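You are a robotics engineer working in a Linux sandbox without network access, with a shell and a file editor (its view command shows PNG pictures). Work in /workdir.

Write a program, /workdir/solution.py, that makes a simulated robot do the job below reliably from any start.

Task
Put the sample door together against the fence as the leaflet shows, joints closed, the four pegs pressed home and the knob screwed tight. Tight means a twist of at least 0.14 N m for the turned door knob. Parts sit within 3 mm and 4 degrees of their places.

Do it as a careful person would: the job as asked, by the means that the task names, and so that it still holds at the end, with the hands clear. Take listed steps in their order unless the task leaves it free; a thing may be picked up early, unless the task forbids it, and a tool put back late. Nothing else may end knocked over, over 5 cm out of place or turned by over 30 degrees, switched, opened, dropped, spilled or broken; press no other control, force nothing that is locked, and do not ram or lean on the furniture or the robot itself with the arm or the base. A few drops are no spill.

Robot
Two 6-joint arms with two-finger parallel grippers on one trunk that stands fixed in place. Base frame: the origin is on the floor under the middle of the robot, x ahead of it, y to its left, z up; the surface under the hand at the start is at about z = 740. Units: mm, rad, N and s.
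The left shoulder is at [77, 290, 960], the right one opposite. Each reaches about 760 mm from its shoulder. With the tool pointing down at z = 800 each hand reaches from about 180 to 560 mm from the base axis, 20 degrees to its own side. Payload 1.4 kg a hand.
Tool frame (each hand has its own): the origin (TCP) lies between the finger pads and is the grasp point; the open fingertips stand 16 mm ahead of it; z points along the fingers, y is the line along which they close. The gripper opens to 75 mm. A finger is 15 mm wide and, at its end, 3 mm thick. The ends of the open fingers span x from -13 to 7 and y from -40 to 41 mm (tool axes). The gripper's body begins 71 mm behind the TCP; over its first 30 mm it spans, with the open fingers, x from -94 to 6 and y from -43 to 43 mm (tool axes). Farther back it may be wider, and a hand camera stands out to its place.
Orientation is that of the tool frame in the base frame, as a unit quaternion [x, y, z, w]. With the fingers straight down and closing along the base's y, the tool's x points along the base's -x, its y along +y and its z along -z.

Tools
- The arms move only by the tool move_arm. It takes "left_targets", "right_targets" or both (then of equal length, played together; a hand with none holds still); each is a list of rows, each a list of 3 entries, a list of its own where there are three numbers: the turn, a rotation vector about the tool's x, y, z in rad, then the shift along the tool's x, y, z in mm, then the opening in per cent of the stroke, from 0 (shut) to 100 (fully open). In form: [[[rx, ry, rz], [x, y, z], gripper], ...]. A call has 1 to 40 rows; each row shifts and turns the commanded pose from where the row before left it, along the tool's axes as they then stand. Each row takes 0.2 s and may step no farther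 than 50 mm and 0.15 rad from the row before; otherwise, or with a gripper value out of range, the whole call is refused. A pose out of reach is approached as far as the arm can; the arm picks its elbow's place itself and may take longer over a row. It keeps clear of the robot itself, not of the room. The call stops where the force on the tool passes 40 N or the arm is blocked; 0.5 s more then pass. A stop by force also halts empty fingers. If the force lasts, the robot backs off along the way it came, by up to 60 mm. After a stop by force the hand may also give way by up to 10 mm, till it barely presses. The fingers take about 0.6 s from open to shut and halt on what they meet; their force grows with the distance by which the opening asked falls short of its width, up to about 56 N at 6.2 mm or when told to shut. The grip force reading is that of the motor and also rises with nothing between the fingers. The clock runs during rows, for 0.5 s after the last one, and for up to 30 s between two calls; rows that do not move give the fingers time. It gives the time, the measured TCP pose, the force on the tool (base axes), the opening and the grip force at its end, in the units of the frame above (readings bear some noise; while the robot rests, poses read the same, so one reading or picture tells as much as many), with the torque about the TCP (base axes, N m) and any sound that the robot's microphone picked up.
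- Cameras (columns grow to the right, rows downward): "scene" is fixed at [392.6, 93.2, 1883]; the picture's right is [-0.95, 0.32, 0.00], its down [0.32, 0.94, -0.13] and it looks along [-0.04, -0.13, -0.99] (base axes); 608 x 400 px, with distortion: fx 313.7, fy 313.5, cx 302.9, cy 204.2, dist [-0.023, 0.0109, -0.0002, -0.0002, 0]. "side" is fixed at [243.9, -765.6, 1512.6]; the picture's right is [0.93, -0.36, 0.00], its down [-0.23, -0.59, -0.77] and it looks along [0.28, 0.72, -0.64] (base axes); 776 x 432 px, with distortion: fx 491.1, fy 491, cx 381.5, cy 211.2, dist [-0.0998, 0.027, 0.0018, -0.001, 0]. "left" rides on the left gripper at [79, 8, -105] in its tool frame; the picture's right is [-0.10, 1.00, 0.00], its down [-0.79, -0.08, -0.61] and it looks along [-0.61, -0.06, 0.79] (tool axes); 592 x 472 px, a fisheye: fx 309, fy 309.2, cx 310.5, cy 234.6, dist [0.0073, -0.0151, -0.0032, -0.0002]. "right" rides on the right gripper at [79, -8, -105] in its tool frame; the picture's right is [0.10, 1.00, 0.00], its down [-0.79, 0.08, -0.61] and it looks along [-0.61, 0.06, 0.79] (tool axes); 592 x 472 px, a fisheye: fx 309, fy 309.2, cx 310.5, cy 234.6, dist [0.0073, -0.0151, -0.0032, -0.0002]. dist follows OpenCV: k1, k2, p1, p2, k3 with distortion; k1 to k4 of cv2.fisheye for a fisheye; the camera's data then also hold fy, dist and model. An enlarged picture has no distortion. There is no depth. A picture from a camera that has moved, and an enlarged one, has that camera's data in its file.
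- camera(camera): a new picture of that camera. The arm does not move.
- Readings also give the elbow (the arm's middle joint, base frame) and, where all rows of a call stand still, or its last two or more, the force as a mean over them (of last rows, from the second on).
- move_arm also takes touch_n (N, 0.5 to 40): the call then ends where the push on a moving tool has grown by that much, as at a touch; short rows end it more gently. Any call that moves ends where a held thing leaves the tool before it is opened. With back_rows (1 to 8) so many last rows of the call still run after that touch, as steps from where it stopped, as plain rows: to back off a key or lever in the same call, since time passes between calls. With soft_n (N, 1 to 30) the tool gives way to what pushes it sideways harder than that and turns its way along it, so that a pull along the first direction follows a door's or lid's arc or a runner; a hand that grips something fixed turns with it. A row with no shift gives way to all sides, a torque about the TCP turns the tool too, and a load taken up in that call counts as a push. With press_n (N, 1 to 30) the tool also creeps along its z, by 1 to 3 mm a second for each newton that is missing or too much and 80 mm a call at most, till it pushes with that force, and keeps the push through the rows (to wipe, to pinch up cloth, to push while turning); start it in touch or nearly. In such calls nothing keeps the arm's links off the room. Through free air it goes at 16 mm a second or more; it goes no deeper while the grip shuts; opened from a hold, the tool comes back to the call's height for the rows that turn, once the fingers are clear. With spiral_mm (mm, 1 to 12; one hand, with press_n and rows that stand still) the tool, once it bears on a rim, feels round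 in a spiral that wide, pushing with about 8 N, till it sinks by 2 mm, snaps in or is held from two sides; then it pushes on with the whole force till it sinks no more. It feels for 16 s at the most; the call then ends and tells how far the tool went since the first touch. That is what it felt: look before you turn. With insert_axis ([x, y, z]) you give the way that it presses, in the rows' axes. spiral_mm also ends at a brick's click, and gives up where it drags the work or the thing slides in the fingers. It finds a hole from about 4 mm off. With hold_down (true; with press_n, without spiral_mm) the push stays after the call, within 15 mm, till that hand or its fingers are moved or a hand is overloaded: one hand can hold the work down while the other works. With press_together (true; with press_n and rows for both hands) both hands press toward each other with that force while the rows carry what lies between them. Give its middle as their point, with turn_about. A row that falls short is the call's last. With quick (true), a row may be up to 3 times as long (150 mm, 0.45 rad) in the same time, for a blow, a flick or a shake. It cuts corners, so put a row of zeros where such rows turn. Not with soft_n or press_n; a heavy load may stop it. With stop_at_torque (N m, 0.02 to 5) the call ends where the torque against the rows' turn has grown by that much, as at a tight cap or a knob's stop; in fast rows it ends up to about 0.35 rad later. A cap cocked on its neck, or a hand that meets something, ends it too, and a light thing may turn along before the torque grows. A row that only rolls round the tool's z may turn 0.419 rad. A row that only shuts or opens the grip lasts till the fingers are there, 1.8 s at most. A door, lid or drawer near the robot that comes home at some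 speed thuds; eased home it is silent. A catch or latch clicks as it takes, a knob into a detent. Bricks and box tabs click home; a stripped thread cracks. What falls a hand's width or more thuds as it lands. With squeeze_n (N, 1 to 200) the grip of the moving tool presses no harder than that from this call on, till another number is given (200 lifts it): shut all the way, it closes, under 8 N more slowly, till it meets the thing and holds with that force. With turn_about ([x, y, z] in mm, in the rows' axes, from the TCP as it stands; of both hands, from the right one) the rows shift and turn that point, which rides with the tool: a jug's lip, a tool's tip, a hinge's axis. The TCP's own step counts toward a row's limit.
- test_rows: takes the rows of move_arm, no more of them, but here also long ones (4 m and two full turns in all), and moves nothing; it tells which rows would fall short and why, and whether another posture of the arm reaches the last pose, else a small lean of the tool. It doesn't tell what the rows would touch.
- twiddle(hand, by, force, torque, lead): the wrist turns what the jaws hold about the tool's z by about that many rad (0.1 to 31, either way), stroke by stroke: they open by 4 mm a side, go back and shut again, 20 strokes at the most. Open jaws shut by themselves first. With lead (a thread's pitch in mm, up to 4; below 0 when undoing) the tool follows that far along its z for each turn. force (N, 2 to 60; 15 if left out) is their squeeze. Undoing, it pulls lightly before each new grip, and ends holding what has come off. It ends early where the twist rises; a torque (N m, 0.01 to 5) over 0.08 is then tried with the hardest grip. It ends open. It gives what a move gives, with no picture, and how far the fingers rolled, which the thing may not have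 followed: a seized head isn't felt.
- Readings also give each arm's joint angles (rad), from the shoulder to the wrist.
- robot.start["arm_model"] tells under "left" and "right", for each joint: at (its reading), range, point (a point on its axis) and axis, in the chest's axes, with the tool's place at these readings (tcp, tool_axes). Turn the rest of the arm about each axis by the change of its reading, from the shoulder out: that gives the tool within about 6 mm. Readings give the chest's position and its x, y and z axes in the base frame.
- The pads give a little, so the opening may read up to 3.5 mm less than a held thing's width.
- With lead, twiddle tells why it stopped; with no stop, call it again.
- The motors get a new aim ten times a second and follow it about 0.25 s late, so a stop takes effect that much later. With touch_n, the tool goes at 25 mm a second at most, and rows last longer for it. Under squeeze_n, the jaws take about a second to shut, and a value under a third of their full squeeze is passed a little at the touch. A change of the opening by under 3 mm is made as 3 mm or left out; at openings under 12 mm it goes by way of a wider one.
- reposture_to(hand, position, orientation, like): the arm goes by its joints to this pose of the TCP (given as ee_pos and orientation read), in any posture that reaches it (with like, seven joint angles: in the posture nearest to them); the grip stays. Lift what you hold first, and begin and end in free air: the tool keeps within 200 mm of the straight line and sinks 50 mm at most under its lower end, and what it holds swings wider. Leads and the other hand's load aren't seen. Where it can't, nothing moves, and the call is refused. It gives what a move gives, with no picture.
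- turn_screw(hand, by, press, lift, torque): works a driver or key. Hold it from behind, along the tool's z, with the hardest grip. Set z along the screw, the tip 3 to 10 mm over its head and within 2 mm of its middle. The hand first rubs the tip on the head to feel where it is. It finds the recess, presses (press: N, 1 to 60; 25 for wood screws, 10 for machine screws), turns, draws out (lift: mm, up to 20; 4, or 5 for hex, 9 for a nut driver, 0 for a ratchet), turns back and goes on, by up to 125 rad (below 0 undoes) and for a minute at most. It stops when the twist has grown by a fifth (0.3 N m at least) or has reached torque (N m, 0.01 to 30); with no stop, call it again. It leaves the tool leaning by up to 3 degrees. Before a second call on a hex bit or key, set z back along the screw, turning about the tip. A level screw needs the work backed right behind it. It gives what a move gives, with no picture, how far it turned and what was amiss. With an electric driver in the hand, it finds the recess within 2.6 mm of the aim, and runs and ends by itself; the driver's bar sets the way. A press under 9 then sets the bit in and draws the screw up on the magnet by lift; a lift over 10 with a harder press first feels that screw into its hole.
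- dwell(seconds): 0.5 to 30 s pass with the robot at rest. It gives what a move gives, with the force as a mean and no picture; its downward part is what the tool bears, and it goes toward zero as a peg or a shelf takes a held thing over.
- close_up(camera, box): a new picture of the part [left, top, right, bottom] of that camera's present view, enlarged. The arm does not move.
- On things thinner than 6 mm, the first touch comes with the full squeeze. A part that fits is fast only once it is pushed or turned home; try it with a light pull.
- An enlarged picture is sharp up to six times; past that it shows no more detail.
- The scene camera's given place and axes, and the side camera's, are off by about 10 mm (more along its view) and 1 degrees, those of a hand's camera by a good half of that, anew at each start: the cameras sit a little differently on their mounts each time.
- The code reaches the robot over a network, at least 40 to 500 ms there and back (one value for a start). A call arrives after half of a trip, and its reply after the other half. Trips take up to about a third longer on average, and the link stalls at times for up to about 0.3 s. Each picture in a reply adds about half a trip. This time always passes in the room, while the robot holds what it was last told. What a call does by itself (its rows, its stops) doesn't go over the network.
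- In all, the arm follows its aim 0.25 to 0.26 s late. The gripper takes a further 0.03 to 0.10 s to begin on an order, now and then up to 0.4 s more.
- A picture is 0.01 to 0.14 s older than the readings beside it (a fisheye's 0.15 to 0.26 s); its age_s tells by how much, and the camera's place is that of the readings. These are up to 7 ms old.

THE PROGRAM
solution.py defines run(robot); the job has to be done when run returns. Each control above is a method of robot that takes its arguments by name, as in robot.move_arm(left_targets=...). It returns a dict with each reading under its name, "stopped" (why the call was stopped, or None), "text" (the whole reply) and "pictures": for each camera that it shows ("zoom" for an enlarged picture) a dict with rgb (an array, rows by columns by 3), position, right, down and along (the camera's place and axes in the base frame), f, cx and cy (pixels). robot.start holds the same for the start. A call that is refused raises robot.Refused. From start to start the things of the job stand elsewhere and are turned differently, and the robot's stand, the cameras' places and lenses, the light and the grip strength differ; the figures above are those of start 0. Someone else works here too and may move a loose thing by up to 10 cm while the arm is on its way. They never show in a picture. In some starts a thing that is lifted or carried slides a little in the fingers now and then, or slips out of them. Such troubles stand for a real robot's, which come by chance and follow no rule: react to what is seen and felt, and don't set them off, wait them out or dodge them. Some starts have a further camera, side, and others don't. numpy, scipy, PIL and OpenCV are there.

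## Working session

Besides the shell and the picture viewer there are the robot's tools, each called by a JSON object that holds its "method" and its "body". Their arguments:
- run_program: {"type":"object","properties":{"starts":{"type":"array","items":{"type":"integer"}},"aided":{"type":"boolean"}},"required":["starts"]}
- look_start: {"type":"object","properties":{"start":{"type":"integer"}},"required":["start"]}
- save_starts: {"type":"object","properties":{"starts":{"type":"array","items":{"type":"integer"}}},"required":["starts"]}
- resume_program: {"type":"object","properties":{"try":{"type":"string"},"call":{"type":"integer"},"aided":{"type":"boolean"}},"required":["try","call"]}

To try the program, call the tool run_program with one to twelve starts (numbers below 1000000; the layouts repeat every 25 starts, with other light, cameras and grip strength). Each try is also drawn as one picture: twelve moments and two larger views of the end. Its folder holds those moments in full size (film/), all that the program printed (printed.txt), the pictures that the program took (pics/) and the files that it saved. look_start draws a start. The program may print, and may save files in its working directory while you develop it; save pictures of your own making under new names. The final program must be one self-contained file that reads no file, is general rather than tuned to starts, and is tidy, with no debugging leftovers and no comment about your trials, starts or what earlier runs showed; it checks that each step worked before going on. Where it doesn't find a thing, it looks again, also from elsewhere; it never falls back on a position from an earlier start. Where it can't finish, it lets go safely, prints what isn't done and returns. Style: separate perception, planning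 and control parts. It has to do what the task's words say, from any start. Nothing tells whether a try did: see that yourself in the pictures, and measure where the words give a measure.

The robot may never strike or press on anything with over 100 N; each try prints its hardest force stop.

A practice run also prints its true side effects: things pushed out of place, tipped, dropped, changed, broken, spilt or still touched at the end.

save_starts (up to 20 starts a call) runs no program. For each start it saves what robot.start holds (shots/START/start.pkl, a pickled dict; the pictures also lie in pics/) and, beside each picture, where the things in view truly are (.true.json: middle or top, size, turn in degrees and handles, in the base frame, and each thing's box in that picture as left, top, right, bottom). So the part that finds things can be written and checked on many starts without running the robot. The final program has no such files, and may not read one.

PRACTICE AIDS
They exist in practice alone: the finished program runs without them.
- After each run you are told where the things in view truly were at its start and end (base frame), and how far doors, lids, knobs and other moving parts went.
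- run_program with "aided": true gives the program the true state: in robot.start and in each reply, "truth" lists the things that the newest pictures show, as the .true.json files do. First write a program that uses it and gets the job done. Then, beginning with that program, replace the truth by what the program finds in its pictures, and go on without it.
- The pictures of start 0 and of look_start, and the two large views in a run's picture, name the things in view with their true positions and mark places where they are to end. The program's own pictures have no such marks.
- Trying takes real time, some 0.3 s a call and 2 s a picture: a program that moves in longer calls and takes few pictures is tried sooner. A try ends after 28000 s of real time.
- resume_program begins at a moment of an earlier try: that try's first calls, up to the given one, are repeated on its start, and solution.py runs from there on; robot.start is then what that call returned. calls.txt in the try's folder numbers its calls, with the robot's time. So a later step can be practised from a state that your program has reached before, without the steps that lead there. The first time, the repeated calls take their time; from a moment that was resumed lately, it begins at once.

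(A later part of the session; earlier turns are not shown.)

```bash
cd /workdir; ls; ls src dev runs
```

```text
dev
pics
runs
shots
showtruth.py
showtruth2.py
solution.py
src
start0
truth.txt
dev:
__pycache__
bundle.py
core0.py
devlog.py
explib.py
finger.py
finger2.py
kin.py
lib.py
mont.py
ortho.py
plot.py
t1.py
t2.py
t3.py
t4.py
t5.py
t6.py
t7.py
t_hand.py
t_search.py

runs:
002_start1
004_start0
005_start11
006_start11
007_start11
007_start36
008_start11
009_start11
011_start12
012_start1
012_start13
012_start15
012_start5
012_start6
012_start8
013_start11

src:
00_head.py
10_geometry.py
20_models.py
30_vision.py
35_search.py
50_arm.py
```

```bash
cd /workdir; cat src/00_head.py src/10_geometry.py src/50_arm.py; cat solution.py
```

```text
"""Puts the sample door together against the fence of its kit board."""
import functools
import itertools
import math

import cv2
import numpy as np
from scipy.spatial import ConvexHull, cKDTree
from scipy.spatial.transform import Rotation

# ----------------------------------------------------------------------------
# Geometry (mm, rad; a pose is a 4 x 4 matrix)
# ----------------------------------------------------------------------------

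def rotation(vector):
    return Rotation.from_rotvec(np.array(vector, float)).as_matrix()


def rotation_vector(matrix):
    return Rotation.from_matrix(matrix).as_rotvec()


def pose(place=(0, 0, 0), turn=None):
    out = np.eye(4)
    out[:3, 3] = place
    if turn is not None:
        out[:3, :3] = turn
    return out


def flat(x, y, yaw=0.0, z=0.0):
    """A level pose."""
    return pose((x, y, z), rotation((0, 0, yaw)))


def inverse(p):
    return pose(-p[:3, :3].T @ p[:3, 3], p[:3, :3].T)


def carry(p, points):
    return np.asarray(points, float) @ p[:3, :3].T + p[:3, 3]


def nudge(p, step):
    """Shift a pose and turn it about its own origin, both along the outer axes."""
    return pose(p[:3, 3] + step[:3], rotation(step[3:]) @ p[:3, :3])


def shifted(p, x=0.0, y=0.0, z=0.0):
    return pose(p[:3, 3] + (x, y, z), p[:3, :3])


def gap(a, b):
    """The step that nudges pose a to pose b."""
    return np.r_[b[:3, 3] - a[:3, 3], rotation_vector(b[:3, :3] @ a[:3, :3].T)]


def yaw_of(p):
    return math.atan2(p[1, 0] - p[0, 1], p[0, 0] + p[1, 1])


def lean_of(p):
    return math.acos(np.clip(p[2, 2], -1, 1))


def wrap(angle):
    return (angle + math.pi) % (2 * math.pi) - math.pi


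def unit(v):
    v = np.asarray(v, float)
    return v / np.maximum(np.linalg.norm(v, axis=-1, keepdims=True), 1e-12)


def spread(shift, turn_deg, lift=None, lean_deg=None):
    """Standard deviations of a pose: sideways, upward, leaning and about the vertical."""
    lift = shift if lift is None else lift
    lean = math.radians(turn_deg if lean_deg is None else lean_deg)
    return np.array([shift, shift, lift, lean, lean, math.radians(turn_deg)])


# ----------------------------------------------------------------------------
# Control: the arms
# ----------------------------------------------------------------------------

JOINTS = [0, 1, 3, 4, 5, 6]
STIFFNESS = np.array([80.0, 80.0, 80.0, 10.0, 10.0, 10.0]) * 1000
FRICTION_LAG = np.radians([0.5, 1.8, 0.8, 1.0, 0.8, 0.8])
SLIP_NOISE = np.radians([0.1, 0.12, 0.16, 0.16, 0.13, 0.13])
STRAIGHTEST_ELBOW = 0.6
STROKE = 75.0


class Trouble(Exception):
    """A step didn't work out."""


class Chain:
    """An arm's kinematics, as the robot states them."""

    def __init__(self, start, side):
        model = start["arm_model"][side]
        chest = pose(start["chest position"], Rotation.from_matrix(np.transpose(start["chest axes"])).as_matrix())
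        self.zero = np.array(model["at"])[JOINTS]
        self.low, self.high = np.array(model["range"])[JOINTS].T
        self.low[2] = STRAIGHTEST_ELBOW - 0.1
        self.pivots = carry(chest, np.array(model["point"])[JOINTS])
        self.axes = unit(np.array(model["axis"])[JOINTS]) @ chest[:3, :3].T
        self.tool = chest @ pose(model["tcp"], Rotation.from_matrix(np.transpose(model["tool_axes"])).as_matrix())

    def frames(self, joints):
        """The tool's pose, and each joint's axis and a point on it."""
        link, axes, pivots = np.eye(4), [], []
        for axis, pivot, turn in zip(self.axes, self.pivots, rotation(self.axes * (joints - self.zero)[:, None])):
            axes.append(link[:3, :3] @ axis)
            pivots.append(carry(link, pivot))
            link = link @ pose(pivot - turn @ pivot, turn)
        return link @ self.tool, np.array(axes), np.array(pivots)

    def place(self, joints):
        return self.frames(joints)[0]

    def jacobian(self, joints, point=(0, 0, 0)):
        """How a point of the tool shifts, and how the tool turns, with each joint."""
        tool, axes, pivots = self.frames(joints)
        return np.vstack([np.cross(axes, carry(tool, point) - pivots).T, axes.T])

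    def solve(self, target, joints):
        """The joints for a pose, from nearby ones; None if there are none."""
        scale = np.array([1, 1, 1, 200, 200, 200])
        for _ in range(25):
            tool, axes, pivots = self.frames(joints)
            error = gap(tool, target) * scale
            if np.linalg.norm(error) < 0.005:
                return joints
            slopes = np.vstack([np.cross(axes, tool[:3, 3] - pivots).T, axes.T]) * scale[:, None]
            step = np.linalg.solve(slopes.T @ slopes + 4 * np.eye(6), slopes.T @ error)
            joints = joints + step * min(1, 0.6 / np.abs(step).max())
        return None

    def margin(self, joints):
        return float(np.minimum(joints - self.low, self.high - joints).min())

    def weights(self, joints):
        """About how the arm's own weight loads each joint (N m)."""
        tool, axes, pivots = self.frames(joints)
        masses = np.array([0, 1.4, 1.0, 0.45, 0.4, 0.8])
        centres = (pivots + np.vstack([pivots[1:], tool[:3, 3]])) / 2
        return np.array([masses[j:] @ np.cross(centres[j:] - pivots[j], (0, 0, -0.00981)) @ axes[j] for j in range(6)])


class Calibration:
    """Where an arm's tool truly is over the kit, learnt from its camera (a Kalman filter).

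    The unknowns are the kit's pose, the tool's pose on the wrist, and for each
    joint an offset, its give under weight, its play and a passing error.
    """

    PASSING = np.radians([0.15, 0.1, 0.12, 0.15, 0.15, 0.15])

    def __init__(self, chain, kit):
        self.chain = chain
        self.kit = kit
        self.state = np.zeros(36)
        self.covariance = np.diag(np.concatenate([
            spread(20, 1.5, 2, 0.2), spread(4, 0.7), np.radians(np.full(6, 2.0)),
            (0.0001, 0.002, 0.002, 0.005, 0.01, 0.001), np.radians([0.25, 0.06, 0.08, 0.08, 0.08, 0.08]),
            self.PASSING]) ** 2)
        self.seen_at = chain.zero

    def kept(self, joints):
        """How much of the passing error is left this far from the last picture."""
        return math.exp(-np.linalg.norm(joints - self.seen_at) / 0.5)

    def factors(self, joints, play):
        return np.hstack([np.eye(6), np.diag(self.chain.weights(joints)), np.diag(play), np.eye(6) * self.kept(joints)])

    def frames(self):
        return nudge(self.kit, self.state[:6]), nudge(np.eye(4), self.state[6:12])

    def tool(self, joints, play):
        kit, wrist = self.frames()
        return inverse(kit) @ self.chain.place(joints + self.factors(joints, play) @ self.state[12:]) @ wrist

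    def joints(self, target, near, play=np.zeros(6)):
        """The readings at which the tool truly has a pose; None if there are none."""
        kit, wrist = self.frames()
        true = self.chain.solve(kit @ target @ inverse(wrist), near)
        if true is None:
            return None
        readings = true - self.factors(true, play) @ self.state[12:]
        return true - self.factors(readings, play) @ self.state[12:]

    def expect(self, joints, play, mount):
        """Get ready for a picture from here. Gives the camera's pose and its covariance."""
        kept = self.kept(joints)
        self.state[30:] *= kept
        self.covariance[30:] *= kept
        self.covariance[:, 30:] *= kept
        self.covariance[30:, 30:] += np.diag(self.PASSING ** 2) * (1.2 - kept ** 2)
        self.seen_at = joints
        camera, state = self.tool(joints, play) @ mount, self.state
        self.slopes = np.empty((6, len(state)))
        for index, step in enumerate(1e-5 * np.eye(len(state))):
            self.state = state + step
            self.slopes[:, index] = gap(camera, self.tool(joints, play) @ mount) / 1e-5
        self.state, self.camera = state, camera
        return camera, self.slopes @ self.covariance @ self.slopes.T

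    def learn(self, camera, covariance):
        """Take in what the picture made of the expected camera."""
        expected = self.slopes @ self.covariance @ self.slopes.T
        gain = self.covariance @ self.slopes.T @ np.linalg.inv(expected)
        self.state = self.state + gain @ gap(self.camera, camera)
        self.covariance = self.covariance - gain @ (expected - covariance) @ gain.T


class Lag:
    """By how much each joint stays behind its command (a Kalman filter).

    The unknowns are each joint's bias, its lag from friction, and the force
    that resists the tool while it pushes.
    """

    def __init__(self):
        self.state = np.r_[np.zeros(6), FRICTION_LAG, 0]
        self.covariance = np.diag(np.r_[np.radians(np.full(6, 0.5)), 0.25 * FRICTION_LAG, 0] ** 2)
        self.play = np.zeros(6)

    @property
    def force(self):
        return float(self.state[12])

    def lead(self, direction):
        return self.state[:6] + self.state[6:12] * direction

    def forget(self, doubt):
        self.covariance[:6, :6] += np.diag(doubt ** 2)

    def learn(self, lag, moved, give):
        """Take in the lag after a move. Give is each joint's lag per newton of resistance."""
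        self.forget(math.radians(0.06) + math.radians(0.3) * min(np.linalg.norm(moved), 1.0) + 0 * lag)
        self.covariance[12] = self.covariance[:, 12] = 0
        self.state[12], self.covariance[12, 12] = (self.state[12], 5.0 ** 2) if give.any() else (0, 0)
        sliding = np.abs(moved) > np.radians([0.3, 0.12, 0.12, 0.12, 0.12, 0.12])
        before = self.state, self.covariance
        for _ in range(3):
            stretch = (lag - self.state[:6] - give * self.state[12]) / self.state[6:12]
            direction = np.where(sliding, np.sign(moved), np.where(np.abs(stretch) > 1, np.sign(stretch), 0))
            rows = np.hstack([np.eye(6), np.diag(direction), give[:, None]])
            noise = np.where(direction != 0, SLIP_NOISE, 1.5 * FRICTION_LAG) + 0.1 * np.abs(give * self.state[12])
            gain = before[1] @ rows.T @ np.linalg.inv(rows @ before[1] @ rows.T + np.diag(noise ** 2))
            self.state = before[0] + gain @ (lag - rows @ before[0])
            self.covariance = before[1] - gain @ rows @ before[1]
        self.state[6:12] = np.clip(self.state[6:12], 0.5 * FRICTION_LAG, 2 * FRICTION_LAG)
        self.play = np.where(sliding, direction, np.clip(stretch, -1, 1))


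class Arm:
    """Moves one hand to true poses over the kit, in spite of soft joints with friction."""

    def __init__(self, robot, side):
        self.robot = robot
        self.side = side
        self.chain = Chain(robot.start, side)
        self.joints = np.array(robot.start[f"{side}_joint angles"])[JOINTS]
        self.read(robot.start)
        self.command = self.joints
        self.grip = 100.0
        self.lag = Lag()
        self.calibration = None
        self.stated_mount = inverse(self.reading) @ stated_pose(robot.start["pictures"][side])
        self.mount = None

    def read(self, reply):
        turn = Rotation.from_quat(reply[f"{self.side}_orientation"]).as_matrix()
        self.opening = reply[f"{self.side}_gripper_width"]
        self.reply = reply
        self.follow(pose(reply[f"{self.side}_ee_pos"], turn), np.array(reply[f"{self.side}_joint angles"])[JOINTS])

    def follow(self, reading, near):
        self.reading = reading
        joints = self.chain.solve(reading, near)
        self.joints = near if joints is None else joints

    @property
    def tool(self):
        return self.calibration.tool(self.joints, self.lag.play)

    def joints_for(self, target, near=None):
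        joints = self.calibration.joints(target, self.joints if near is None else near, self.lag.play)
        if joints is None or self.chain.margin(joints) < 0:
            raise Trouble(f"the {self.side} arm can't reach {np.round(target[:3, 3])}")
        return joints

    def give(self, joints, direction, point):
        """By how much each joint yields to one newton against a point of the tool."""
        direction = self.calibration.frames()[0][:3, :3] @ direction
        return self.chain.jacobian(joints, point)[:3].T @ direction / STIFFNESS

    def send(self, commands, rest=0, give=np.zeros(6), **options):
        """Run through joint commands, one a row, and stand still for some more rows."""
        rows, last = [], self.command
        for command in [*commands, *[commands[-1] if len(commands) else last] * rest]:
            whole = gap(self.chain.place(last), self.chain.place(command))
            count = int(max(np.linalg.norm(whole[:3]) / 40, np.linalg.norm(whole[3:]) / 0.13)) + 1
            stops = [self.chain.place(joints) for joints in np.linspace(last, command, count + 1)]
            for a, b in zip(stops, stops[1:]):
                step = inverse(a) @ b
                rows.append([rotation_vector(step[:3, :3]).tolist(), step[:3, 3].tolist(), float(self.grip)])
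            last = command
        before = self.joints
        for first in range(0, len(rows), 40):
            self.read(self.robot.move_arm(**{f"{self.side}_targets": rows[first:first + 40]}, **options))
            if self.reply["stopped"]:
                self.find_command()
                raise Trouble(f"the {self.side} arm stopped: {self.reply['stopped']}")
        self.command = last
        return before

    def find_command(self):
        """After the robot has moved the command by itself, take it to lie where the arm is."""
        self.command = self.joints + self.lag.lead(0)
        self.lag.forget(np.radians(np.full(6, 2.0)))

    def run(self, path, rest=0, give=np.zeros(6), force=0.0):
        """Follow a path of joint readings, leading each joint by its lag."""
        commands, last, lead = [], self.joints, self.command - self.joints - give * self.lag.force
        for joints in path:
            lead = np.where(np.abs(joints - last) > 1e-4, self.lag.lead(np.sign(joints - last)), lead)
            if not commands and len(path) > 1:
                commands.append(last + lead + give * force)
            commands.append(joints + lead + give * force)
            last = joints
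        before = self.send(commands, rest)
        self.lag.learn(self.command - self.joints, self.last_motion(before, path), give)

    def last_motion(self, before, path):
        """How far each joint went since it last turned round."""
        start = before.copy()
        for joint, values in enumerate(np.vstack([before, *path]).T):
            steps = np.sign(np.diff(values)) * (np.abs(np.diff(values)) > 1e-4)
            turns = np.flatnonzero(steps * steps[np.flatnonzero(steps)[-1]] < 0) if steps.any() else []
            if len(turns):
                start[joint] = values[turns[-1] + 1]
        return self.joints - start

    def swing(self, goal, pace=30.0):
        """Go to joint readings, every joint at its own even pace, easing in and out."""
        whole = gap(self.chain.place(self.joints), self.chain.place(goal))
        count = int(1.3 * max(np.linalg.norm(whole[:3]), 300 * np.linalg.norm(whole[3:])) / pace) + 3
        shares = np.arange(1, count + 1) / count
        shares = 0.3 * shares + 0.7 * (3 * shares ** 2 - 2 * shares ** 3)
        self.run(self.joints + shares[:, None] * (goal - self.joints), rest=1)

    def line(self, target, pace=8.0, give=np.zeros(6), force=0.0):
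        """Move the tool straight to a pose."""
        start = self.tool
        whole = gap(start, target)
        count = int(max(np.linalg.norm(whole[:3]), 150 * np.linalg.norm(whole[3:])) / pace) + 1
        path = [self.joints]
        for share in np.arange(1, count + 1) / count:
            path.append(self.joints_for(nudge(start, whole * share), path[-1]))
        self.run(path[1:], int(count > 1), give, force)

    def error(self, target, point):
        """The step that would bring a point of the tool to where the target has it."""
        return gap(self.tool @ pose(point), target @ pose(point))

    def correction(self, error, tolerance, point):
        """The joint steps that best remove an error. Moving a joint at all adds its slip noise."""
        turn = self.calibration.frames()[0][:3, :3].T
        slopes = np.kron(np.eye(2), turn) @ self.chain.jacobian(self.joints, point) / tolerance[:, None]
        wanted = error / tolerance
        noise = (slopes ** 2).sum(axis=0) * SLIP_NOISE ** 2
        best, lowest = None, math.inf
        for chosen in itertools.product((False, True), repeat=6):
            chosen, step = np.array(chosen), np.zeros(6)
            step[chosen] = np.linalg.lstsq(slopes[:, chosen], wanted, rcond=None)[0]
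            cost = np.sum((wanted - slopes @ step) ** 2) + noise[chosen].sum()
            if chosen.any() and cost < lowest and np.all(np.abs(step[chosen]) > 0.7 * SLIP_NOISE[chosen]):
                best, lowest = step, cost
        return best

    def settle(self, target, tolerance, point=(0, 0, 0), tries=10):
        """Correct the pose till a point of the tool is within the tolerance. Tells whether it is."""
        for _ in range(tries):
            error = self.error(target, point)
            step = self.correction(error, tolerance, point)
            if np.all(np.abs(error) <= tolerance) or step is None:
                return True
            self.run([self.joints + step], rest=int(np.abs(step).max() > 0.02))
        return bool(np.all(np.abs(self.error(target, point)) <= 1.5 * tolerance))

    def set_opening(self, opening, **options):
        self.grip = float(np.clip(100 * opening / STROKE, 0, 100))
        self.send([], 2, **options)
import sys
sys.path.insert(0,'/workdir/dev')
from lib import *
DOWN=np.diag([-1.,1,-1])
def ori(yaw,tilt): return rotation((0,0,np.radians(yaw)))@rotation((0,-np.radians(tilt),0))@DOWN
def run(robot):
    K,B=truth_world(robot.start['truth']); rng=np.random.default_rng(1); LOG=[]
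    arms={h:Arm(robot,h) for h in('left','right')}
    for a in arms.values():
        a.calibration=Calibration(a.chain,K)
        def wrap_run(a=a,f=a.run):
            def g(path,*x,**k):
                q0,u0=a.joints,a.command; f(path,*x,**k); LOG.append(dict(h=a.side,q0=q0,u0=u0,goal=path[-1],q=a.joints,u=a.command,n=len(path),st=a.lag.state.copy(),F=a.reply[a.side+'_wrist_force']))
            return g
        a.run=wrap_run()
    L=arms['left']; L.swing(L.joints_for(inverse(K)@pose((180,508,1000),ori(60,0))))
    a=arms['right']; N=[]
    tol=spread(.5,.6,.5,.6)
    for i in range(22):
        x,y=rng.uniform(-110,100),rng.uniform(-300,0); r=np.hypot(*(carry(K,(x,y,0))[:2]-(60,-300))); tilt=np.clip((r-420)/4,0,40)
        T=pose((x,y,110),ori(0 if tilt>0 else rng.choice([0,90]),tilt)); out=[]
        for kind,G in(('swing',T),('down',shifted(T,z=-30)),('fwd',shifted(T,x=6,z=-30))):
            n0=len(LOG)
            a.swing(a.joints_for(G)) if kind=='swing' else a.line(G)
            e=a.error(G,(0,0,0)); ok=a.settle(G,tol); out.append(f'{kind} {e[:3].round(1)} {len(LOG)-n0-1}{"" if ok else "!"}')
        print(round(tilt),*out)
    print(np.degrees(a.lag.state[:12]))
    pickle.dump(LOG,open('log.pkl','wb'))
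```

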